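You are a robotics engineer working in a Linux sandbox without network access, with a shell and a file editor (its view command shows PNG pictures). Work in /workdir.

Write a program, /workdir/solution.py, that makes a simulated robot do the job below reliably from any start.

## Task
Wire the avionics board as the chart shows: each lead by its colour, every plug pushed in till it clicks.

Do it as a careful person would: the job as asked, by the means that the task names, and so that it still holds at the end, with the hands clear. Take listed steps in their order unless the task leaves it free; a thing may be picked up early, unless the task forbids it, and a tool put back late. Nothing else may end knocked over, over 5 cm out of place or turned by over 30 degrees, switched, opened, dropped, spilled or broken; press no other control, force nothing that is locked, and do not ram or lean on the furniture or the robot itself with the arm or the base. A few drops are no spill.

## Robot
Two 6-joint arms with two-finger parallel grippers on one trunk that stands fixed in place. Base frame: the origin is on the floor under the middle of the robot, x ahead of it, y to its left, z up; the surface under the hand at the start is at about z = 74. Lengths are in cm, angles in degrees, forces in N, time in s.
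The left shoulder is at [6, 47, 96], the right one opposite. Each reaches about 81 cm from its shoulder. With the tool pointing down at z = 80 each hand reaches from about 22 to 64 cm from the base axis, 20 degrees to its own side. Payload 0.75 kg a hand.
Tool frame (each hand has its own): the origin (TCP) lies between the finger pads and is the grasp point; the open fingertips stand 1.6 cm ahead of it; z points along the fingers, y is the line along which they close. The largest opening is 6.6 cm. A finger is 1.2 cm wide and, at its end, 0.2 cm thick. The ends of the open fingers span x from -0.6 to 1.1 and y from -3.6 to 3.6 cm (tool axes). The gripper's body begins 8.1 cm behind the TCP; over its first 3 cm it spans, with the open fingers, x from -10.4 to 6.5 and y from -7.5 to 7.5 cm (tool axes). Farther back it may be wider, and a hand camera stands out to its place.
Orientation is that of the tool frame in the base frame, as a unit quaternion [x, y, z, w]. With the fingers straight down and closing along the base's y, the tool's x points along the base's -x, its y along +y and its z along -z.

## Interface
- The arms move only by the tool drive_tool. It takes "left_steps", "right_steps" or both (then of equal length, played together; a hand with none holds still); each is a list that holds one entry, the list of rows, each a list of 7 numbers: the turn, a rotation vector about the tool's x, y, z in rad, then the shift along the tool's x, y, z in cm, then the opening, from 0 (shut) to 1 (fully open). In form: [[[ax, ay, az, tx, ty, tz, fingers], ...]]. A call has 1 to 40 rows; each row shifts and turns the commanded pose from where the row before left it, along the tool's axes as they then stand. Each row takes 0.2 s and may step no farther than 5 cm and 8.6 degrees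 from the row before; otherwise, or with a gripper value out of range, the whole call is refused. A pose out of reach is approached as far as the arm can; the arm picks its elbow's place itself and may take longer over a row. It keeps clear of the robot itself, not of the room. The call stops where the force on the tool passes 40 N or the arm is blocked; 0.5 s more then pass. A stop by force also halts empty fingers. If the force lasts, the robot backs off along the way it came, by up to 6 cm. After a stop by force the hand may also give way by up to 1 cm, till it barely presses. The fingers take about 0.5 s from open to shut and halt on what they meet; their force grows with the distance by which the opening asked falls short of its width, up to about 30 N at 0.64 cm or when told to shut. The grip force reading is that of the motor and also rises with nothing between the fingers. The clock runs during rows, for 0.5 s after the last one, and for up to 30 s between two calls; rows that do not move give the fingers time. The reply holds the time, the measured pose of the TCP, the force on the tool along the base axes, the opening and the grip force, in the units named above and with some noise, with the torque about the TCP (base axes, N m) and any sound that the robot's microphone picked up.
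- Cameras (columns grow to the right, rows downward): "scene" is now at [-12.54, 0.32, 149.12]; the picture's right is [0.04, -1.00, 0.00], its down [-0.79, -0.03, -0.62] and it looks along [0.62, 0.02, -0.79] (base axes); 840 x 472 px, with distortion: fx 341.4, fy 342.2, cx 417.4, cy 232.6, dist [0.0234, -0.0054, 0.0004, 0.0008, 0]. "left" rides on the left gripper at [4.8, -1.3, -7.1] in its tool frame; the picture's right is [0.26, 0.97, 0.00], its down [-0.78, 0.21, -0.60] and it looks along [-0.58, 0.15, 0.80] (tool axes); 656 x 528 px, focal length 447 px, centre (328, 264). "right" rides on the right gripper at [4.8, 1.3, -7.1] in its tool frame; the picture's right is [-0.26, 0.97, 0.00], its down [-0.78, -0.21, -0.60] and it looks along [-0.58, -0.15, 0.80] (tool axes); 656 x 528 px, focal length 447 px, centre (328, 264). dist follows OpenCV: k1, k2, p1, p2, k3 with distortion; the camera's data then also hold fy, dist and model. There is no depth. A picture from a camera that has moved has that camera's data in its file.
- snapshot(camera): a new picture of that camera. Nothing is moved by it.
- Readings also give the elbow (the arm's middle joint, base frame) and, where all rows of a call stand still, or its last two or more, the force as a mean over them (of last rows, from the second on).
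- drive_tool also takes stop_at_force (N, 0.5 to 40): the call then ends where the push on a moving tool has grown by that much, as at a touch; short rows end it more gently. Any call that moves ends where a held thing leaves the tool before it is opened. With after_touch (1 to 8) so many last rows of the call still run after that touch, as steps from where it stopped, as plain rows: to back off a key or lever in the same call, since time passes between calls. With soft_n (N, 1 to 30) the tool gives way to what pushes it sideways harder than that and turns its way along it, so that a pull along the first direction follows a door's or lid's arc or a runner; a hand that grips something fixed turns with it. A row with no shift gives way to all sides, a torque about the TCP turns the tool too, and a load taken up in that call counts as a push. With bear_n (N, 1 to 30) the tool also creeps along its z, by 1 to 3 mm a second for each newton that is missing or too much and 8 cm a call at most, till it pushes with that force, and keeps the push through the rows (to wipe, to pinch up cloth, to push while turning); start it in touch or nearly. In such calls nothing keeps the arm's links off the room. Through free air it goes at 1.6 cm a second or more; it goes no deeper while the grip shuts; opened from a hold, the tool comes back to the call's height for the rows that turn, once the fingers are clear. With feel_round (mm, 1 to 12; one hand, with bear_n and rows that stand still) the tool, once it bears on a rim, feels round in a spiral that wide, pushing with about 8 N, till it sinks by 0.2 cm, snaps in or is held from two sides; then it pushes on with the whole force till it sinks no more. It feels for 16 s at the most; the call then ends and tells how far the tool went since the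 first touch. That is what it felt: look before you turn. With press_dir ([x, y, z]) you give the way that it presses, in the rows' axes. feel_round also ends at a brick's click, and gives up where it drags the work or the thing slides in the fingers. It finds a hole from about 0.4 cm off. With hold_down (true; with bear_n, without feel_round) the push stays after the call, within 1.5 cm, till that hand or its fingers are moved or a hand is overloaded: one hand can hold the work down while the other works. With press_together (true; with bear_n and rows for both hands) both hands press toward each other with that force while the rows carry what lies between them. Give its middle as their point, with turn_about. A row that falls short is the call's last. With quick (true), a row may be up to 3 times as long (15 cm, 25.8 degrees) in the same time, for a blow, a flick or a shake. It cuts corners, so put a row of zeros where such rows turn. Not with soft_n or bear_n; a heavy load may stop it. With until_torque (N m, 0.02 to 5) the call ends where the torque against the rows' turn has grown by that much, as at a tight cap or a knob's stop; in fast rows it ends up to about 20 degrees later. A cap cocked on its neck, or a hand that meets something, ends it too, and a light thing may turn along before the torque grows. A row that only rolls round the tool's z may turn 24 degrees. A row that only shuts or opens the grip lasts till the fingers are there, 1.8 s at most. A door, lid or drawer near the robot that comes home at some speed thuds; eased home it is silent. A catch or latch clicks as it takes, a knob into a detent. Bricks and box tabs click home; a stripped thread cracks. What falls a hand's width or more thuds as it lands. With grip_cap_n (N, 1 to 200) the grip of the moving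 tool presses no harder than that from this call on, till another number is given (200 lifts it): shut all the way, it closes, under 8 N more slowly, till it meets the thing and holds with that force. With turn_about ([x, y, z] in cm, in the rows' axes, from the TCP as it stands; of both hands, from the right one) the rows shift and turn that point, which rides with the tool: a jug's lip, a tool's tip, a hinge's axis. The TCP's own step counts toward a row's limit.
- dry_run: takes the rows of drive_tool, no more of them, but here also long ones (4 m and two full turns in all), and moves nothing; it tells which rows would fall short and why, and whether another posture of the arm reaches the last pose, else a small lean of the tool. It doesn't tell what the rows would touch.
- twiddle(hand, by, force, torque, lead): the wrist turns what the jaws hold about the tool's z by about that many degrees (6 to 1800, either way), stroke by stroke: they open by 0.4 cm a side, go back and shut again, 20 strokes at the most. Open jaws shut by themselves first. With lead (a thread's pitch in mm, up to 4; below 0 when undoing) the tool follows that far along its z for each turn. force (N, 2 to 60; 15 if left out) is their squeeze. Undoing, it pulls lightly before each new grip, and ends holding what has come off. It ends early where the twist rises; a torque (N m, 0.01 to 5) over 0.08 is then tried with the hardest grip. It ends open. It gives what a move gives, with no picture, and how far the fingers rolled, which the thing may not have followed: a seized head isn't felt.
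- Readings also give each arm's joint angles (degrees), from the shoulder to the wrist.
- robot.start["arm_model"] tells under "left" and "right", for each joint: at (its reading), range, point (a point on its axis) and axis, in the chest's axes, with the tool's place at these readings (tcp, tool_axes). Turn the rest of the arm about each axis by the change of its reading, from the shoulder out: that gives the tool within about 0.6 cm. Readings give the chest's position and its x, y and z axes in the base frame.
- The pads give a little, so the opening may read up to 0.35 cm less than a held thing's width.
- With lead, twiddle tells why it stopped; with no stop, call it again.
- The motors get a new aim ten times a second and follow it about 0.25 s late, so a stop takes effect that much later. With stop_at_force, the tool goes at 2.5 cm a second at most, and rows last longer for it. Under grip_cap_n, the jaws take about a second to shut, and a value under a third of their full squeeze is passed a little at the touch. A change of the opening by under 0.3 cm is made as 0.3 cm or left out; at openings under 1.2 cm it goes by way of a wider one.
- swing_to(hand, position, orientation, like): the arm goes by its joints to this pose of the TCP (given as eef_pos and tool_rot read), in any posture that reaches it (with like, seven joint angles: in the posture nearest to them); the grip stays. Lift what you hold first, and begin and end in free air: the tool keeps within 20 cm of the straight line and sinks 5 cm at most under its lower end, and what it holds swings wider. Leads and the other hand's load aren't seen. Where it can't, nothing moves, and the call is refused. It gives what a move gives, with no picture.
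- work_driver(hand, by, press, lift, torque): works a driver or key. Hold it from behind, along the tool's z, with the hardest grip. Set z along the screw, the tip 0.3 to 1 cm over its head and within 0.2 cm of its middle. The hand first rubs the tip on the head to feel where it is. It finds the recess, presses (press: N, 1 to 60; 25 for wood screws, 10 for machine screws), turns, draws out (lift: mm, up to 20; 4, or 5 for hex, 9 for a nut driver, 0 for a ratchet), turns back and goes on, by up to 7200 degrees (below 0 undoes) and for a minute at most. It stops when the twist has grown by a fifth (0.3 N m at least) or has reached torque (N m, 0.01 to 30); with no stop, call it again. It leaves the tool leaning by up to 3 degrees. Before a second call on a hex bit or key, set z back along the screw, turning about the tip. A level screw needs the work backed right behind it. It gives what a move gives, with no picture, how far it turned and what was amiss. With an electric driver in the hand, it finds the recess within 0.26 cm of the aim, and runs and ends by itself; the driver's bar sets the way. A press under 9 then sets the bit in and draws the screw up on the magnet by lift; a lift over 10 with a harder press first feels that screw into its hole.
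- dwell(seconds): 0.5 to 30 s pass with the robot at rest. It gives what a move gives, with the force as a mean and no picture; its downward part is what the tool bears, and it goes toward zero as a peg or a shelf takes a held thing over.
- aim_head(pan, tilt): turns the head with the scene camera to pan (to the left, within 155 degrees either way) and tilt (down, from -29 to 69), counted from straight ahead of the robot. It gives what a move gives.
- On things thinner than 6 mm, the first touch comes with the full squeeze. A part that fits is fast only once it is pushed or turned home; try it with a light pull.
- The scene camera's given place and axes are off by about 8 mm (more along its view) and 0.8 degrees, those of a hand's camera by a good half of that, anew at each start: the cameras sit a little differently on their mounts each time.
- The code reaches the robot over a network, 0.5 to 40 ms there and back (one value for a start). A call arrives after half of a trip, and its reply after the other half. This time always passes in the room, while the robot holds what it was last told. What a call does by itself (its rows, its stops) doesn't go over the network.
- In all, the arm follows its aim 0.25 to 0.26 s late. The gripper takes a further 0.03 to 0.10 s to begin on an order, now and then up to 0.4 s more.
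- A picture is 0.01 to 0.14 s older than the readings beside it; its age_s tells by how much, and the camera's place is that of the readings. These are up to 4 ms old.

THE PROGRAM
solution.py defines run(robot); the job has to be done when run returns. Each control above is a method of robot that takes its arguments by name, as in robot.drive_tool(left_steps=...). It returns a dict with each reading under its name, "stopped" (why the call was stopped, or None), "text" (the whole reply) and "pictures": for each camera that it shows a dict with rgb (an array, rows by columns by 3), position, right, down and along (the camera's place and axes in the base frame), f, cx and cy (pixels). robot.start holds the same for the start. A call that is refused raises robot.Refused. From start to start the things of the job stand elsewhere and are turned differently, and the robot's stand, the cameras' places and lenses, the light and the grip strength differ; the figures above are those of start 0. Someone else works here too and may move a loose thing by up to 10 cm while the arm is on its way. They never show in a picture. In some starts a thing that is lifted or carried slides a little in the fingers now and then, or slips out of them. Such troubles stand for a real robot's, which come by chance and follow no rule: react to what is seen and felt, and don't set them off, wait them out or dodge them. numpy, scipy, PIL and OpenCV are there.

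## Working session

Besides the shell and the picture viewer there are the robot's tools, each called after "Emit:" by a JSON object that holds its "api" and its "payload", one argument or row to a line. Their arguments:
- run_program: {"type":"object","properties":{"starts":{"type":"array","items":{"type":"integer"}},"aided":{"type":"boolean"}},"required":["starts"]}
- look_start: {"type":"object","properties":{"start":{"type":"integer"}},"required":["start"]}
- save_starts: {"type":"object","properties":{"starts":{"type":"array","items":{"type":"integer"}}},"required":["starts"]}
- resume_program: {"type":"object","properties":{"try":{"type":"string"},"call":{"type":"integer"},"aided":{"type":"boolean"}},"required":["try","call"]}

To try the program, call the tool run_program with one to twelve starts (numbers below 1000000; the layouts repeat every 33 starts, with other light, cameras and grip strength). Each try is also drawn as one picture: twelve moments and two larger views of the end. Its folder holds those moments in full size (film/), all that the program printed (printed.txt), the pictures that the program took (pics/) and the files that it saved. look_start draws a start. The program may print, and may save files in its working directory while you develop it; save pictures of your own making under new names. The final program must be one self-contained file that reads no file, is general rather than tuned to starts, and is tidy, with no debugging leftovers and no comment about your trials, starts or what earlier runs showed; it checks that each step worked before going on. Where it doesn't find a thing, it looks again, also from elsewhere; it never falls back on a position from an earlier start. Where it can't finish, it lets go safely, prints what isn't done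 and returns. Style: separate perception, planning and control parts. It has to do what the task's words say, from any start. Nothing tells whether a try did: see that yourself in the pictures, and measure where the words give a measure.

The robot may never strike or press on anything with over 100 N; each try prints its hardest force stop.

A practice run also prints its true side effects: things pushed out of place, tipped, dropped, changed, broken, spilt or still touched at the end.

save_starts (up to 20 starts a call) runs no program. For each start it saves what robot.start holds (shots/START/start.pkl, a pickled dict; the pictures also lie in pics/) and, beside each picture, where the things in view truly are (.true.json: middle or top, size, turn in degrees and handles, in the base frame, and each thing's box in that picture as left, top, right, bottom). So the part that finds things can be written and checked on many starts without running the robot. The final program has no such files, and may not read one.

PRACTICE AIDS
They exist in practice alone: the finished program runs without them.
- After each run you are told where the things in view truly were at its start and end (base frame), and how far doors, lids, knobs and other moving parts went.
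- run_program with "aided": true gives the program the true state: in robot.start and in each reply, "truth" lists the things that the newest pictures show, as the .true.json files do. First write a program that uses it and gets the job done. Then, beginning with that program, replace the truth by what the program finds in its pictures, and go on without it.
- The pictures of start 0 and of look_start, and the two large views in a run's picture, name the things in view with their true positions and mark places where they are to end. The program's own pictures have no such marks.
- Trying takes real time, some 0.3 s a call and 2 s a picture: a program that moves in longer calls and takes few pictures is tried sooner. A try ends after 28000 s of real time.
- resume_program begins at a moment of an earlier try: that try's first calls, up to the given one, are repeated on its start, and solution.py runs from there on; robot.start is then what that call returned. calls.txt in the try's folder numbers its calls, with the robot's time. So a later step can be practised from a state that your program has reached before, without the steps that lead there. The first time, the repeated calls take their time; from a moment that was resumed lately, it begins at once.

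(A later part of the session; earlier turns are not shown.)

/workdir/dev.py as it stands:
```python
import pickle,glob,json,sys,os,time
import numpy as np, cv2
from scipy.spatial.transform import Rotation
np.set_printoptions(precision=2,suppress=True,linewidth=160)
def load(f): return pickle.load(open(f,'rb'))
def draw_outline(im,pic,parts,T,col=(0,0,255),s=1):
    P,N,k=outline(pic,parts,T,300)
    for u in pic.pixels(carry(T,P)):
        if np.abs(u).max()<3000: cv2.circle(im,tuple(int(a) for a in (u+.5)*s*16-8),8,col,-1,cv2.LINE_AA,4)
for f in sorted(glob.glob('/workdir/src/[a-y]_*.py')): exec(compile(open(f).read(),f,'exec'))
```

Emit:
{"api": "run_program", "payload": {
  "starts": [17,20],
  "aided": true
}}

```text
start 17: the program ran to its end; ended at 49 s after 59 calls; force stops 0; side effects: none; picture: runs/010_start17/film.png
truly, at the start (base frame, cm): yellow lead middle [49.0, 31.3, 74.3]; yellow plug middle [35.5, 27.9, 74.6], turned -78.0 degrees; yellow plug middle [62.8, 33.6, 74.6], turned -78.0 degrees; green lead middle [37.3, -26.2, 74.3]; green plug middle [23.7, -23.1, 74.6], turned -101.0 degrees; green plug middle [51.1, -28.3, 74.6], turned -101.0 degrees; orange lead middle [41.3, 41.1, 74.3]; orange plug middle [27.6, 38.3, 74.6], turned -81.0 degrees; orange plug middle [55.1, 42.7, 74.6], turned -81.0 degrees; blue lead middle [38.1, -33.8, 74.3]; blue plug middle [24.1, -33.4, 74.6], turned -89.0 degrees; blue plug middle [52.0, -33.1, 74.6], turned -89.0 degrees; white lead middle [38.4, 22.5, 74.3]; white plug middle [24.7, 22.6, 74.5], turned -94.0 degrees; white plug middle [52.1, 21.8, 74.5], turned -90.0 degrees; red lead middle [41.4, -44.5, 74.3]
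truly, at the end (base frame, cm): yellow lead middle [49.0, 31.3, 74.3]; yellow plug middle [35.5, 27.9, 74.6], turned -78.0 degrees; green lead middle [37.3, -26.2, 74.3]; green plug middle [23.7, -23.1, 74.6], turned -101.0 degrees; green plug middle [51.1, -28.3, 74.6], turned -101.0 degrees; orange lead middle [41.3, 41.1, 74.3]; orange plug middle [27.6, 38.3, 74.6], turned -81.0 degrees; blue lead middle [38.1, -33.8, 74.3]; blue plug middle [24.1, -33.4, 74.6], turned -89.0 degrees; blue plug middle [52.0, -33.1, 74.6], turned -89.0 degrees; white lead middle [38.4, 22.5, 74.3]; white plug middle [24.7, 22.6, 74.5], turned -94.0 degrees; white plug middle [52.1, 21.8, 74.5], turned -90.0 degrees; red lead middle [41.4, -44.5, 74.3]; red plug middle [27.8, -46.5, 74.6], turned -79.0 degrees; red plug middle [54.8, -41.4, 74.6], turned -79.0 degrees
 0.64  0.43] 31.8 [-0.2, -0.2, 1.4]
0.5 [ 0.39  0.08  0.67  0.65 -0.23 -0.11] lag [ 0.11  0.42 -0.17 -0.15  0.73  0.61] 32.5 [0.4, -0.3, 0.8]
0.75 [ 0.42  0.48  0.76  0.86  0.13 -0.09] lag [ 0.33  0.27 -0.01 -0.11  0.62  0.84] 33.2 [-0.3, -0.4, 0.6]
1.0 [0.91 0.62 0.83 1.07 0.35 0.67] lag [ 0.09  0.38  0.17 -0.07  0.65  0.33] 33.9 [0.2, 1.2, 0.4]
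1.25 [1.18 0.78 1.04 1.25 0.74 0.72] lag [0.07 0.47 0.21 0.   0.51 0.53] 34.6 [1.0, -0.9, 1.6]
1.5 [1.25 1.09 1.29 1.73 0.99 1.01] lag [ 0.25  0.41  0.21 -0.23  0.51  0.49] 35.3 [0.5, -0.7, 1.3]
1.75 [1.59 1.38 1.55 1.88 1.27 1.13] lag [ 0.16  0.37  0.2  -0.13  0.48  0.62] 36.0 [0.6, -0.3, 0.8]
2.0 [1.85 1.7  1.69 2.06 1.57 1.76] lag [ 0.15  0.3   0.31 -0.06  0.43  0.24] 36.7 [0.5, -0.4, 0.4]
1.75 [1.89 1.66 1.74 2.05 1.56 1.69] lag [-0.14  0.09  0.01 -0.3   0.19  0.06] 37.4 [-0.7, 0.1, 0.1]
1.5 [1.56 1.68 1.75 2.   1.38 1.36] lag [-0.06 -0.18 -0.25 -0.5   0.12  0.14] 38.1 [-0.1, -0.1, -0.6]
1.25 [1.46 1.61 1.54 1.62 1.25 0.85] lag [-0.21 -0.36 -0.29 -0.37 -0.    0.4 ] 38.9 [-0.8, -0.5, -0.4]
1.0 [1.31 1.66 1.11 1.45 1.29 0.82] lag [-0.31 -0.66 -0.11 -0.45 -0.29  0.18] 39.6 [-0.7, 0.8, -1.1]
0.75 [0.94 1.62 1.06 1.16 0.91 0.45] lag [-0.19 -0.87 -0.31 -0.41 -0.16  0.3 ] 40.3 [0.1, -0.3, -2.6]
0.5 [0.6  1.26 0.83 0.75 0.56 0.33] lag [-0.1  -0.76 -0.33 -0.25 -0.06  0.17] 41.0 [0.4, 1.5, -2.4]
0.25 [0.26 1.15 0.6  0.56 0.52 0.12] lag [-0.01 -0.9  -0.35 -0.31 -0.27  0.13] 41.7 [0.9, 0.2, -0.9]
0.0 [0.08 0.96 0.2  0.45 0.38 0.15] lag [-0.08 -0.96 -0.2  -0.45 -0.38 -0.15] 42.4 [1.0, 0.5, -2.3]
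-0.25 [ 0.06  0.66 -0.06 -0.14  0.04 -0.17] lag [-0.31 -0.91 -0.19 -0.11 -0.29 -0.08] 43.1 [0.4, 0.7, -2.2]
-0.5 [-0.65  0.38 -0.28 -0.17 -0.3  -1.08] lag [ 0.15 -0.88 -0.22 -0.33 -0.2   0.58] 43.9 [0.2, -0.5, -2.9]
-0.75 [-0.9   0.38 -0.66 -0.42 -0.4  -1.19] lag [ 0.15 -1.13 -0.09 -0.33 -0.35  0.44] 44.5 [0.2, 0.7, -1.3]
-1.0 [-1.01  0.   -0.84 -0.54 -0.56 -1.33] lag [ 0.01 -1.   -0.16 -0.46 -0.44  0.33] 45.3 [0.3, 0.5, -1.4]
1.0 [0.7  0.33 0.38 0.91 1.12 0.3 ] lag [ 0.3   0.67  0.62  0.09 -0.12  0.7 ] 46.0 [-0.1, -0.9, 0.9]
1.0 [0.77 0.4  0.51 0.94 1.17 0.46] lag [ 0.23  0.6   0.49  0.06 -0.17  0.54] 46.7 [1.1, -0.1, 0.1]
-1.0 [-1.14 -0.24 -0.31 -0.61 -0.84 -1.47] lag [ 0.14 -0.76 -0.69 -0.39 -0.16  0.47] 47.4 [0.2, 0.4, -2.8]
-1.0 [-1.12 -0.28 -0.41 -0.62 -0.81 -1.43] lag [ 0.12 -0.72 -0.59 -0.38 -0.19  0.43] 48.1 [0.0, 0.0, -2.5]
0.0 [-0.16 -0.31 -0.08 -0.03 -0.36 -0.5 ] lag [0.16 0.31 0.08 0.03 0.36 0.5 ] 48.8 [0.0, 0.5, 0.5]

start 20: the program ran to its end; ended at 49 s after 59 calls; force stops 0; side effects: none; picture: runs/010_start20/film.png
truly, at the start (base frame, cm): yellow lead middle [54.1, 26.0, 74.3]; yellow plug middle [40.1, 25.3, 74.6], turned -90.0 degrees; yellow plug middle [68.0, 25.5, 74.6], turned -90.0 degrees; green lead middle [52.8, -29.1, 74.3]; green plug middle [39.1, -31.6, 74.6], turned -77.0 degrees; green plug middle [66.2, -25.3, 74.6], turned -77.0 degrees; orange lead middle [49.0, 41.0, 74.3]; orange plug middle [35.1, 39.5, 74.6], turned -86.0 degrees; orange plug middle [62.9, 41.4, 74.6], turned -86.0 degrees; blue lead middle [52.0, -43.2, 74.3]; blue plug middle [38.4, -39.9, 74.6], turned -101.0 degrees; blue plug middle [65.8, -45.4, 74.6], turned -101.0 degrees; white lead middle [47.5, 20.7, 74.3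]; white plug middle [33.8, 20.2, 74.5], turned -90.0 degrees; white plug middle [61.2, 20.1, 74.5], turned -90.0 degrees; red lead middle [43.1, -47.3, 74.3]
truly, at the end (base frame, cm): yellow lead middle [54.1, 26.0, 74.3]; yellow plug middle [40.1, 25.3, 74.6], turned -90.0 degrees; yellow plug middle [68.0, 25.5, 74.6], turned -90.0 degrees; green lead middle [52.8, -29.1, 74.3]; green plug middle [39.1, -31.6, 74.6], turned -77.0 degrees; green plug middle [66.2, -25.3, 74.6], turned -77.0 degrees; orange lead middle [49.0, 41.0, 74.3]; orange plug middle [35.1, 39.5, 74.6], turned -86.0 degrees; blue lead middle [52.0, -43.2, 74.3]; blue plug middle [38.4, -39.9, 74.6], turned -101.0 degrees; blue plug middle [65.8, -45.4, 74.6], turned -101.0 degrees; white lead middle [47.5, 20.7, 74.3]; white plug middle [33.8, 20.2, 74.5], turned -90.0 degrees; white plug middle [61.2, 20.1, 74.5], turned -90.0 degrees; red lead middle [43.1, -47.3, 74.3]; red plug middle [29.8, -43.8, 74.6], turned -102.0 degrees
] lag [0.04 0.31 0.16 0.29 0.66 0.05] 31.4 [-0.4, -0.9, -0.5]
0.5 [ 0.5   0.08  0.36  0.21 -0.49  0.33] lag [0.   0.42 0.14 0.29 0.99 0.17] 32.1 [-0.5, -0.3, 1.0]
0.75 [ 0.68  0.27  0.53  0.61 -0.02  0.69] lag [0.07 0.48 0.22 0.14 0.77 0.06] 32.8 [0.0, -0.5, 1.1]
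1.0 [0.77 0.66 0.7  0.89 0.37 0.75] lag [0.23 0.34 0.3  0.11 0.63 0.25] 33.5 [-1.2, -0.6, 1.9]
1.25 [1.   1.02 0.71 1.08 0.97 0.77] lag [0.25 0.23 0.54 0.17 0.28 0.48] 34.3 [-1.3, -0.5, 1.2]
1.5 [1.08 0.99 1.44 1.45 1.   1.1 ] lag [0.42 0.51 0.06 0.05 0.5  0.4 ] 35.1 [0.4, -0.1, 0.3]
1.75 [1.43 1.11 1.69 1.71 0.95 1.15] lag [0.32 0.64 0.06 0.04 0.8  0.6 ] 35.8 [0.3, -0.7, 1.5]
2.0 [1.94 1.52 1.57 1.69 1.57 1.94] lag [0.06 0.48 0.43 0.31 0.43 0.06] 36.5 [-0.3, -1.0, 2.1]
1.75 [1.89 1.56 1.58 1.7  1.63 1.64] lag [-0.14  0.19  0.17  0.05  0.12  0.11] 37.2 [-1.4, -0.6, 0.9]
1.5 [1.78 1.49 1.52 1.51 1.52 1.75] lag [-0.28  0.01 -0.02 -0.01 -0.02 -0.25] 38.0 [-0.7, 0.3, 0.1]
1.25 [1.47 1.5  1.26 1.48 1.3  1.35] lag [-0.22 -0.25 -0.01 -0.23 -0.05 -0.1 ] 38.7 [-0.7, 0.0, -0.1]
1.0 [1.19 1.46 0.8  1.38 1.17 1.16] lag [-0.19 -0.46  0.2  -0.38 -0.17 -0.16] 39.4 [-0.3, 1.3, -0.9]
0.75 [0.88 1.37 0.69 1.11 0.75 0.84] lag [-0.13 -0.62  0.06 -0.36 -0.   -0.09] 40.1 [1.8, 0.2, -2.2]
0.5 [0.71 1.06 0.54 0.71 0.54 0.76] lag [-0.21 -0.56 -0.04 -0.21 -0.04 -0.26] 41.0 [-0.1, 0.2, -2.0]
0.25 [0.34 0.93 0.36 0.59 0.39 0.46] lag [-0.09 -0.68 -0.11 -0.34 -0.14 -0.21] 41.7 [-0.4, 0.1, -2.2]
0.0 [ 0.11  0.78 -0.05  0.07  0.25  0.15] lag [-0.11 -0.78  0.05 -0.07 -0.25 -0.15] 42.4 [0.8, -0.4, -2.1]
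-0.25 [-0.13  0.77 -0.27  0.    0.01 -0.18] lag [-0.12 -1.02  0.02 -0.25 -0.26 -0.07] 43.1 [0.0, 0.6, -2.0]
-0.5 [-0.45  0.35 -0.35 -0.15 -0.46 -0.41] lag [-0.05 -0.85 -0.15 -0.35 -0.04 -0.09] 43.9 [-0.1, 0.8, -1.9]
-0.75 [-0.53  0.25 -0.76 -0.66 -0.61 -0.58] lag [-0.22 -1.    0.01 -0.09 -0.14 -0.17] 44.6 [0.3, 0.7, -1.4]
-1.0 [-1.1  -0.36 -0.81 -0.68 -1.2  -1.13] lag [ 0.1  -0.64 -0.19 -0.32  0.2   0.13] 45.3 [1.7, 1.0, -2.2]
1.0 [0.99 0.54 0.08 0.77 0.86 1.12] lag [ 0.01  0.46  0.92  0.23  0.14 -0.12] 46.0 [-0.4, -0.7, 0.3]
1.0 [0.97 0.63 0.06 0.91 1.03 1.05] lag [ 0.03  0.37  0.94  0.09 -0.03 -0.05] 46.7 [0.7, -0.3, 1.5]
-1.0 [-0.72 -0.16 -0.8  -0.64 -1.05 -0.54] lag [-0.28 -0.84 -0.2  -0.36  0.05 -0.46] 47.5 [0.7, 0.4, -1.5]
-1.0 [-0.7  -0.16 -0.87 -0.78 -1.07 -0.56] lag [-0.3  -0.84 -0.13 -0.22  0.07 -0.44] 48.2 [0.0, 0.4, -2.3]
0.0 [-0.24 -0.18 -0.39 -0.2  -0.52 -0.01] lag [0.24 0.18 0.39 0.2  0.52 0.01] 48.9 [1.3, 0.0, 0.2]
```

```bash
cd /workdir; ls -la --time-style=full-iso runs/01*/calls.txt solution.py; cat runs/010*/printed.txt
```

```text
-rw-r--r-- 1 agent agent 1191 1970-01-01 00:00:00.000000000 +0000 runs/010_start17/calls.txt
-rw-r--r-- 1 agent agent 1191 1970-01-01 00:00:00.000000000 +0000 runs/010_start20/calls.txt
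-rw-r--r-- 1 agent agent 6241 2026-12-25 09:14:25.635769668 +0000 solution.py
go left [ 30.  25. 100.] err [-0.02 -0.17  0.11] dq [ 0.09  0.14 -0.37  0.26  0.22  0.38] F [3.2, -2.8, 0.9] 6.61 1.9
go right [ 45. -12.  90.] err [ 0.   -0.35  0.27] dq [-0.22 -0.62  0.38  0.41  0.18  0.29] F [-0.8, 0.1, 0.8] 6.61 3.8
go right [ 30. -38.  85.] err [0.22 0.29 0.08] dq [ 0.22 -0.64  0.15  0.4  -0.92 -0.1 ] F [-0.3, -0.2, 1.1] 6.61 28.0
0.0 [-0.22 -0.62  0.38  0.41  0.18  0.29] lag [ 0.22  0.62 -0.38 -0.41 -0.18 -0.29] 3.8 [-0.8, 0.1, 0.8]
0.0 [-0.18 -0.41  0.4  -0.36  0.24  0.51] lag [ 0.18  0.41 -0.4   0.36 -0.24 -0.51] 4.8 [-0.2, -0.9, 1.8]
0.0 [-0.17 -0.4   0.42 -0.4   0.23  0.56] lag [ 0.17  0.4  -0.42  0.4  -0.23 -0.56] 5.8 [-0.7, 0.4, 1.8]
0.0 [-0.21 -0.45  0.54 -0.53  0.03  0.62] lag [ 0.21  0.45 -0.54  0.53 -0.03 -0.62] 6.8 [-0.9, 0.1, 0.9]
0.25 [0.   0.04 0.35 0.25 0.32 0.19] lag [ 0.25  0.21 -0.1   0.   -0.07  0.06] 7.5 [-1.8, -2.0, 0.0]
0.5 [ 0.19  0.19  0.51 -0.19  0.26  1.13] lag [ 0.31  0.31 -0.01  0.69  0.24 -0.63] 8.3 [1.0, -0.3, 2.2]
0.75 [0.34 0.27 0.62 0.41 0.22 0.76] lag [ 0.41  0.48  0.13  0.34  0.53 -0.01] 9.0 [0.1, -0.9, 1.0]
1.0 [0.78 0.72 0.76 0.61 1.   1.04] lag [ 0.22  0.28  0.24  0.39 -0.   -0.04] 9.7 [0.8, -0.2, 1.6]
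1.25 [0.82 0.88 1.11 0.71 0.93 1.23] lag [0.43 0.37 0.14 0.54 0.32 0.02] 10.4 [0.1, 0.1, 1.6]
1.5 [1.31 1.27 1.12 1.2  1.57 1.59] lag [ 0.19  0.23  0.38  0.3  -0.07 -0.09] 11.1 [-0.2, -0.2, 2.2]
1.75 [1.44 1.36 1.64 1.07 1.45 2.1 ] lag [ 0.31  0.39  0.11  0.68  0.3  -0.35] 11.8 [0.0, -0.5, 0.6]
2.0 [1.62 1.62 1.59 1.69 1.5  1.96] lag [0.38 0.38 0.41 0.31 0.5  0.04] 12.5 [-0.5, 0.8, 0.6]
1.75 [1.62 1.62 1.61 1.93 1.78 1.41] lag [ 0.13  0.13  0.14 -0.18 -0.03  0.34] 13.2 [-0.5, -2.0, 0.0]
1.5 [1.6  1.58 1.46 1.94 1.83 1.17] lag [-0.1  -0.08  0.04 -0.44 -0.33  0.33] 14.1 [-0.8, -1.3, 0.6]
1.25 [1.23 1.63 1.44 1.65 1.6  0.89] lag [ 0.02 -0.38 -0.19 -0.4  -0.35  0.36] 14.8 [-1.1, -1.1, -0.3]
1.0 [1.   1.53 1.22 1.34 1.2  0.58] lag [-0.   -0.53 -0.22 -0.34 -0.2   0.42] 15.7 [-0.8, -2.0, -1.2]
0.75 [0.79 1.53 0.92 1.15 1.08 0.33] lag [-0.04 -0.78 -0.17 -0.4  -0.33  0.42] 16.4 [-1.7, -1.5, -0.8]
0.5 [0.68 1.54 0.79 0.42 0.89 0.59] lag [-0.18 -1.04 -0.29  0.08 -0.39 -0.09] 17.1 [-0.7, -0.1, -1.7]
0.25 [ 0.42  1.54  0.51 -0.29  0.5   0.59] lag [-0.17 -1.29 -0.26  0.54 -0.25 -0.34] 17.9 [1.7, 1.1, -2.0]
0.0 [ 0.12  1.33  0.2  -0.08  0.37 -0.14] lag [-0.12 -1.33 -0.2   0.08 -0.37  0.14] 18.6 [0.8, 1.5, -1.6]
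-0.25 [ 0.09  1.34 -0.08 -0.39  0.37  0.35] lag [-0.34 -1.59 -0.17  0.14 -0.62 -0.6 ] 19.3 [0.3, -0.1, -2.5]
-0.5 [-0.29  0.94 -0.46 -0.43  0.19 -0.72] lag [-0.21 -1.44 -0.04 -0.07 -0.69  0.22] 20.0 [-0.4, 1.2, -2.8]
-0.75 [-0.58  0.61 -0.57 -0.38 -0.29 -0.89] lag [-0.17 -1.36 -0.18 -0.37 -0.46  0.14] 20.7 [1.1, 1.8, -2.2]
-1.0 [-0.78  0.38 -0.8  -0.64 -0.42 -1.38] lag [-0.22 -1.38 -0.2  -0.36 -0.58  0.38] 21.4 [0.2, 0.8, -3.5]
1.0 [0.82 0.39 1.13 0.58 0.59 1.05] lag [ 0.18  0.61 -0.13  0.42  0.41 -0.05] 22.3 [0.7, -0.2, 1.5]
1.0 [0.79 0.4  1.08 0.87 0.69 0.86] lag [ 0.21  0.6  -0.08  0.13  0.31  0.14] 23.0 [-0.2, -0.5, 0.0]
-1.0 [-0.96  0.09 -0.65 -0.23 -0.24 -1.52] lag [-0.04 -1.09 -0.35 -0.77 -0.76  0.52] 23.7 [-0.4, 0.4, -2.8]
-1.0 [-0.96  0.04 -0.69 -0.26 -0.34 -1.61] lag [-0.04 -1.04 -0.31 -0.74 -0.66  0.61] 24.4 [0.2, 0.9, -1.4]
0.0 [-0.01  0.14 -0.29 -0.48  0.05  0.29] lag [ 0.01 -0.14  0.29  0.48 -0.05 -0.29] 25.1 [0.6, 1.1, -0.7]
0.0 [ 0.22 -0.64  0.15  0.4  -0.92 -0.1 ] lag [-0.22  0.64 -0.15 -0.4   0.92  0.1 ] 28.0 [-0.3, -0.2, 1.1]
0.0 [ 0.2  -0.6   0.28  0.43 -0.87 -0.14] lag [-0.2   0.6  -0.28 -0.43  0.87  0.14] 29.0 [0.5, 0.4, 2.2]
0.0 [ 0.2  -0.55  0.26  0.45 -0.8  -0.15] lag [-0.2   0.55 -0.26 -0.45  0.8   0.15] 30.0 [0.4, 0.2, 1.0]
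0.0 [ 0.19 -0.57  0.32  0.45 -0.83 -0.16] lag [-0.19  0.57 -0.32 -0.45  0.83  0.16] 31.0 [-0.5, 0.0, 0.6]
0.25 [ 0.19 -0.21  0.29  0.47 -0.39 -0.18] lag [ 0.06  0.46 -0.04 -0.22  0.64  0.43] 31.8 [-0.2, -0.2, 1.4]
0.5 [ 0.39  0.08  0.67  0.65 -0.23 -0.11] lag [ 0.11  0.42 -0.17 -0.15  0.73  0.61] 32.5 [0.4, -0.3, 0.8]
0.75 [ 0.42  0.48  0.76  0.86  0.13 -0.09] lag [ 0.33  0.27 -0.01 -0.11  0.62  0.84] 33.2 [-0.3, -0.4, 0.6]
1.0 [0.91 0.62 0.83 1.07 0.35 0.67] lag [ 0.09  0.38  0.17 -0.07  0.65  0.33] 33.9 [0.2, 1.2, 0.4]
1.25 [1.18 0.78 1.04 1.25 0.74 0.72] lag [0.07 0.47 0.21 0.   0.51 0.53] 34.6 [1.0, -0.9, 1.6]
1.5 [1.25 1.09 1.29 1.73 0.99 1.01] lag [ 0.25  0.41  0.21 -0.23  0.51  0.49] 35.3 [0.5, -0.7, 1.3]
1.75 [1.59 1.38 1.55 1.88 1.27 1.13] lag [ 0.16  0.37  0.2  -0.13  0.48  0.62] 36.0 [0.6, -0.3, 0.8]
2.0 [1.85 1.7  1.69 2.06 1.57 1.76] lag [ 0.15  0.3   0.31 -0.06  0.43  0.24] 36.7 [0.5, -0.4, 0.4]
1.75 [1.89 1.66 1.74 2.05 1.56 1.69] lag [-0.14  0.09  0.01 -0.3   0.19  0.06] 37.4 [-0.7, 0.1, 0.1]
1.5 [1.56 1.68 1.75 2.   1.38 1.36] lag [-0.06 -0.18 -0.25 -0.5   0.12  0.14] 38.1 [-0.1, -0.1, -0.6]
1.25 [1.46 1.61 1.54 1.62 1.25 0.85] lag [-0.21 -0.36 -0.29 -0.37 -0.    0.4 ] 38.9 [-0.8, -0.5, -0.4]
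1.0 [1.31 1.66 1.11 1.45 1.29 0.82] lag [-0.31 -0.66 -0.11 -0.45 -0.29  0.18] 39.6 [-0.7, 0.8, -1.1]
0.75 [0.94 1.62 1.06 1.16 0.91 0.45] lag [-0.19 -0.87 -0.31 -0.41 -0.16  0.3 ] 40.3 [0.1, -0.3, -2.6]
0.5 [0.6  1.26 0.83 0.75 0.56 0.33] lag [-0.1  -0.76 -0.33 -0.25 -0.06  0.17] 41.0 [0.4, 1.5, -2.4]
0.25 [0.26 1.15 0.6  0.56 0.52 0.12] lag [-0.01 -0.9  -0.35 -0.31 -0.27  0.13] 41.7 [0.9, 0.2, -0.9]
0.0 [0.08 0.96 0.2  0.45 0.38 0.15] lag [-0.08 -0.96 -0.2  -0.45 -0.38 -0.15] 42.4 [1.0, 0.5, -2.3]
-0.25 [ 0.06  0.66 -0.06 -0.14  0.04 -0.17] lag [-0.31 -0.91 -0.19 -0.11 -0.29 -0.08] 43.1 [0.4, 0.7, -2.2]
-0.5 [-0.65  0.38 -0.28 -0.17 -0.3  -1.08] lag [ 0.15 -0.88 -0.22 -0.33 -0.2   0.58] 43.9 [0.2, -0.5, -2.9]
-0.75 [-0.9   0.38 -0.66 -0.42 -0.4  -1.19] lag [ 0.15 -1.13 -0.09 -0.33 -0.35  0.44] 44.5 [0.2, 0.7, -1.3]
-1.0 [-1.01  0.   -0.84 -0.54 -0.56 -1.33] lag [ 0.01 -1.   -0.16 -0.46 -0.44  0.33] 45.3 [0.3, 0.5, -1.4]
1.0 [0.7  0.33 0.38 0.91 1.12 0.3 ] lag [ 0.3   0.67  0.62  0.09 -0.12  0.7 ] 46.0 [-0.1, -0.9, 0.9]
1.0 [0.77 0.4  0.51 0.94 1.17 0.46] lag [ 0.23  0.6   0.49  0.06 -0.17  0.54] 46.7 [1.1, -0.1, 0.1]
-1.0 [-1.14 -0.24 -0.31 -0.61 -0.84 -1.47] lag [ 0.14 -0.76 -0.69 -0.39 -0.16  0.47] 47.4 [0.2, 0.4, -2.8]
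-1.0 [-1.12 -0.28 -0.41 -0.62 -0.81 -1.43] lag [ 0.12 -0.72 -0.59 -0.38 -0.19  0.43] 48.1 [0.0, 0.0, -2.5]
0.0 [-0.16 -0.31 -0.08 -0.03 -0.36 -0.5 ] lag [0.16 0.31 0.08 0.03 0.36 0.5 ] 48.8 [0.0, 0.5, 0.5]
go left [ 30.  25. 100.] err [-0.01 -0.34  0.23] dq [ 0.32  0.58 -1.1   0.22  0.92  0.26] F [3.1, -2.0, 1.1] 6.59 1.4
go right [ 45. -12.  90.] err [-0.01 -0.09 -0.13] dq [-0.12  0.06 -0.09  0.71  0.01 -0.45] F [-2.0, -2.1, 1.2] 6.59 3.4
go right [ 30. -38.  85.] err [ 0.37  0.17 -0.03] dq [ 0.16 -0.47 -0.02  0.04 -1.12  0.11] F [0.3, 0.6, 1.2] 6.59 27.6
0.0 [-0.12  0.06 -0.09  0.71  0.01 -0.45] lag [ 0.12 -0.06  0.09 -0.71 -0.01  0.45] 3.4 [-2.0, -2.1, 1.2]
0.0 [-0.19  0.24 -0.18 -0.32 -0.08 -0.01] lag [ 0.19 -0.24  0.18  0.32  0.08  0.01] 4.4 [-2.2, -3.0, 0.7]
0.0 [-0.2   0.25 -0.22 -0.29 -0.07 -0.05] lag [ 0.2  -0.25  0.22  0.29  0.07  0.05] 5.4 [-1.8, -3.4, 0.9]
0.0 [-0.19  0.29 -0.29 -0.24  0.    0.  ] lag [ 0.19 -0.29  0.29  0.24 -0.   -0.  ] 6.4 [-1.9, -2.4, -0.1]
0.25 [-0.15  0.34 -0.26 -0.61  0.21  0.41] lag [ 0.4  -0.09  0.51  0.86  0.04 -0.16] 7.2 [0.1, -1.2, 0.8]
0.5 [ 0.09  0.39  0.43 -0.33  0.15  0.72] lag [ 0.41  0.11  0.07  0.83  0.35 -0.22] 7.9 [0.9, 0.5, 0.2]
0.75 [0.43 0.72 0.49 0.05 0.93 1.2 ] lag [ 0.32  0.03  0.26  0.7  -0.18 -0.45] 8.6 [-0.2, -0.6, 1.8]
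1.0 [0.49 0.7  0.67 0.63 0.82 1.03] lag [ 0.51  0.3   0.33  0.37  0.18 -0.03] 9.3 [0.1, 0.5, 1.2]
1.25 [0.92 1.06 0.96 0.63 1.17 1.18] lag [0.33 0.19 0.29 0.62 0.08 0.07] 10.0 [0.2, 0.1, 1.0]
1.5 [1.17 1.73 1.03 1.24 1.84 1.57] lag [ 0.33 -0.23  0.47  0.26 -0.34 -0.07] 10.8 [-0.9, -3.8, 0.7]
1.75 [1.56 1.96 0.98 1.25 2.19 1.74] lag [ 0.19 -0.21  0.77  0.5  -0.44  0.01] 11.5 [0.6, -0.7, 0.8]
2.0 [1.56 1.9  1.51 1.22 2.04 2.02] lag [ 0.44  0.1   0.49  0.78 -0.04 -0.02] 12.2 [0.6, -0.6, 1.5]
1.75 [1.54 1.88 1.54 1.49 1.96 1.81] lag [ 0.21 -0.13  0.21  0.26 -0.21 -0.06] 12.9 [-0.1, -1.8, 0.8]
1.5 [1.53 1.92 1.44 1.56 2.1  1.16] lag [-0.03 -0.42  0.06 -0.06 -0.6   0.34] 13.7 [-1.1, -1.4, -0.4]
1.25 [1.22 1.86 1.5  1.   1.51 1.18] lag [ 0.03 -0.61 -0.25  0.25 -0.26  0.07] 14.4 [0.0, 0.4, -0.4]
1.0 [ 1.03  1.82  1.37 -0.13  1.2   1.84] lag [-0.03 -0.82 -0.37  1.13 -0.2  -0.84] 15.1 [0.7, 1.9, -1.3]
0.75 [0.79 1.91 0.94 0.15 1.28 0.96] lag [-0.04 -1.16 -0.19  0.6  -0.53 -0.21] 15.8 [-0.1, -0.3, -2.1]
0.5 [0.64 1.83 0.84 0.01 1.16 1.16] lag [-0.14 -1.33 -0.34  0.49 -0.66 -0.66] 16.5 [-0.3, 0.8, -2.3]
0.25 [ 0.37  1.65  0.69 -0.2   0.75  0.84] lag [-0.12 -1.4  -0.44  0.45 -0.5  -0.59] 17.3 [-0.6, -0.1, -2.1]
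0.0 [ 0.01  1.48  0.19 -0.13  0.53  0.02] lag [-0.01 -1.48 -0.19  0.13 -0.53 -0.02] 18.0 [0.5, 1.4, -2.1]
-0.25 [-0.14  1.23 -0.41 -0.05  0.33 -0.94] lag [-0.11 -1.48  0.16 -0.2  -0.58  0.69] 18.7 [0.8, 0.4, -2.2]
-0.5 [-0.33  1.01 -0.61 -1.17  0.07 -0.27] lag [-0.17 -1.51  0.11  0.67 -0.57 -0.23] 19.6 [1.5, 2.4, -3.3]
-0.75 [-0.7   0.49 -0.51 -1.19 -0.53 -0.52] lag [-0.05 -1.24 -0.24  0.44 -0.22 -0.23] 20.3 [1.0, 2.8, -2.0]
-1.0 [-1.    0.23 -0.59 -1.11 -0.5  -1.03] lag [ 0.   -1.23 -0.41  0.11 -0.5   0.03] 21.1 [-0.4, 1.5, -2.3]
1.0 [1.19 0.65 0.87 0.15 1.23 1.62] lag [-0.19  0.35  0.13  0.85 -0.23 -0.62] 21.8 [0.2, 0.5, 0.6]
1.0 [1.15 0.74 0.94 0.17 1.21 1.63] lag [-0.15  0.26  0.06  0.83 -0.21 -0.63] 22.5 [0.3, 1.2, 1.8]
-1.0 [-0.69  0.11 -0.05 -1.48 -0.1   0.07] lag [-0.31 -1.11 -0.95  0.48 -0.9  -1.07] 23.2 [0.5, 1.0, -2.2]
-1.0 [-0.76  0.04 -0.07 -1.5  -0.36 -0.02] lag [-0.24 -1.04 -0.93  0.5  -0.64 -0.98] 23.9 [-0.3, 0.3, -2.5]
0.0 [-0.22  0.11  0.33 -0.88 -0.1   0.59] lag [ 0.22 -0.11 -0.33  0.88  0.1  -0.59] 24.7 [1.2, 1.7, -0.3]
0.0 [ 0.16 -0.47 -0.02  0.04 -1.12  0.11] lag [-0.16  0.47  0.02 -0.04  1.12 -0.11] 27.6 [0.3, 0.6, 1.2]
0.0 [ 0.24 -0.45  0.01 -0.   -1.05  0.21] lag [-0.24  0.45 -0.01  0.    1.05 -0.21] 28.6 [0.2, 0.8, 0.7]
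0.0 [ 0.23 -0.46  0.07 -0.01 -1.09  0.2 ] lag [-0.23  0.46 -0.07  0.01  1.09 -0.2 ] 29.6 [0.6, 0.0, 0.5]
0.0 [ 0.15 -0.42  0.08  0.11 -1.06  0.19] lag [-0.15  0.42 -0.08 -0.11  1.06 -0.19] 30.7 [1.3, 0.1, 1.0]
0.25 [ 0.21 -0.06  0.09 -0.04 -0.41  0.2 ] lag [0.04 0.31 0.16 0.29 0.66 0.05] 31.4 [-0.4, -0.9, -0.5]
0.5 [ 0.5   0.08  0.36  0.21 -0.49  0.33] lag [0.   0.42 0.14 0.29 0.99 0.17] 32.1 [-0.5, -0.3, 1.0]
0.75 [ 0.68  0.27  0.53  0.61 -0.02  0.69] lag [0.07 0.48 0.22 0.14 0.77 0.06] 32.8 [0.0, -0.5, 1.1]
1.0 [0.77 0.66 0.7  0.89 0.37 0.75] lag [0.23 0.34 0.3  0.11 0.63 0.25] 33.5 [-1.2, -0.6, 1.9]
1.25 [1.   1.02 0.71 1.08 0.97 0.77] lag [0.25 0.23 0.54 0.17 0.28 0.48] 34.3 [-1.3, -0.5, 1.2]
1.5 [1.08 0.99 1.44 1.45 1.   1.1 ] lag [0.42 0.51 0.06 0.05 0.5  0.4 ] 35.1 [0.4, -0.1, 0.3]
1.75 [1.43 1.11 1.69 1.71 0.95 1.15] lag [0.32 0.64 0.06 0.04 0.8  0.6 ] 35.8 [0.3, -0.7, 1.5]
2.0 [1.94 1.52 1.57 1.69 1.57 1.94] lag [0.06 0.48 0.43 0.31 0.43 0.06] 36.5 [-0.3, -1.0, 2.1]
1.75 [1.89 1.56 1.58 1.7  1.63 1.64] lag [-0.14  0.19  0.17  0.05  0.12  0.11] 37.2 [-1.4, -0.6, 0.9]
1.5 [1.78 1.49 1.52 1.51 1.52 1.75] lag [-0.28  0.01 -0.02 -0.01 -0.02 -0.25] 38.0 [-0.7, 0.3, 0.1]
1.25 [1.47 1.5  1.26 1.48 1.3  1.35] lag [-0.22 -0.25 -0.01 -0.23 -0.05 -0.1 ] 38.7 [-0.7, 0.0, -0.1]
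1.0 [1.19 1.46 0.8  1.38 1.17 1.16] lag [-0.19 -0.46  0.2  -0.38 -0.17 -0.16] 39.4 [-0.3, 1.3, -0.9]
0.75 [0.88 1.37 0.69 1.11 0.75 0.84] lag [-0.13 -0.62  0.06 -0.36 -0.   -0.09] 40.1 [1.8, 0.2, -2.2]
0.5 [0.71 1.06 0.54 0.71 0.54 0.76] lag [-0.21 -0.56 -0.04 -0.21 -0.04 -0.26] 41.0 [-0.1, 0.2, -2.0]
0.25 [0.34 0.93 0.36 0.59 0.39 0.46] lag [-0.09 -0.68 -0.11 -0.34 -0.14 -0.21] 41.7 [-0.4, 0.1, -2.2]
0.0 [ 0.11  0.78 -0.05  0.07  0.25  0.15] lag [-0.11 -0.78  0.05 -0.07 -0.25 -0.15] 42.4 [0.8, -0.4, -2.1]
-0.25 [-0.13  0.77 -0.27  0.    0.01 -0.18] lag [-0.12 -1.02  0.02 -0.25 -0.26 -0.07] 43.1 [0.0, 0.6, -2.0]
-0.5 [-0.45  0.35 -0.35 -0.15 -0.46 -0.41] lag [-0.05 -0.85 -0.15 -0.35 -0.04 -0.09] 43.9 [-0.1, 0.8, -1.9]
-0.75 [-0.53  0.25 -0.76 -0.66 -0.61 -0.58] lag [-0.22 -1.    0.01 -0.09 -0.14 -0.17] 44.6 [0.3, 0.7, -1.4]
-1.0 [-1.1  -0.36 -0.81 -0.68 -1.2  -1.13] lag [ 0.1  -0.64 -0.19 -0.32  0.2   0.13] 45.3 [1.7, 1.0, -2.2]
1.0 [0.99 0.54 0.08 0.77 0.86 1.12] lag [ 0.01  0.46  0.92  0.23  0.14 -0.12] 46.0 [-0.4, -0.7, 0.3]
1.0 [0.97 0.63 0.06 0.91 1.03 1.05] lag [ 0.03  0.37  0.94  0.09 -0.03 -0.05] 46.7 [0.7, -0.3, 1.5]
-1.0 [-0.72 -0.16 -0.8  -0.64 -1.05 -0.54] lag [-0.28 -0.84 -0.2  -0.36  0.05 -0.46] 47.5 [0.7, 0.4, -1.5]
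-1.0 [-0.7  -0.16 -0.87 -0.78 -1.07 -0.56] lag [-0.3  -0.84 -0.13 -0.22  0.07 -0.44] 48.2 [0.0, 0.4, -2.3]
0.0 [-0.24 -0.18 -0.39 -0.2  -0.52 -0.01] lag [0.24 0.18 0.39 0.2  0.52 0.01] 48.9 [1.3, 0.0, 0.2]
```

```bash
cd /workdir
cat > t10.py <<'E'
exec(open('dev.py').read())
from scipy.optimize import least_squares
# hand-picked pictures: enlarge to read dimensions
ims=[]
for f,c in (('runs/007_start17/a2',(325,175)),('runs/009_start17/red1',(345,195)),('runs/009_start17/white1',(315,205)),('runs/009_start17/white3',(305,140))):
    p=load(f+'.pkl'); im=p['rgb'][:,:,::-1]; x,y=c
    im=cv2.resize(im[max(0,y-130):y+130,x-90:x+90],None,fx=2.6,fy=2.6,interpolation=cv2.INTER_CUBIC); ims.append(im[:670])
cv2.imwrite('v/m.png',np.hstack(ims))
E
python t10.py
```

```text
(no output)
```

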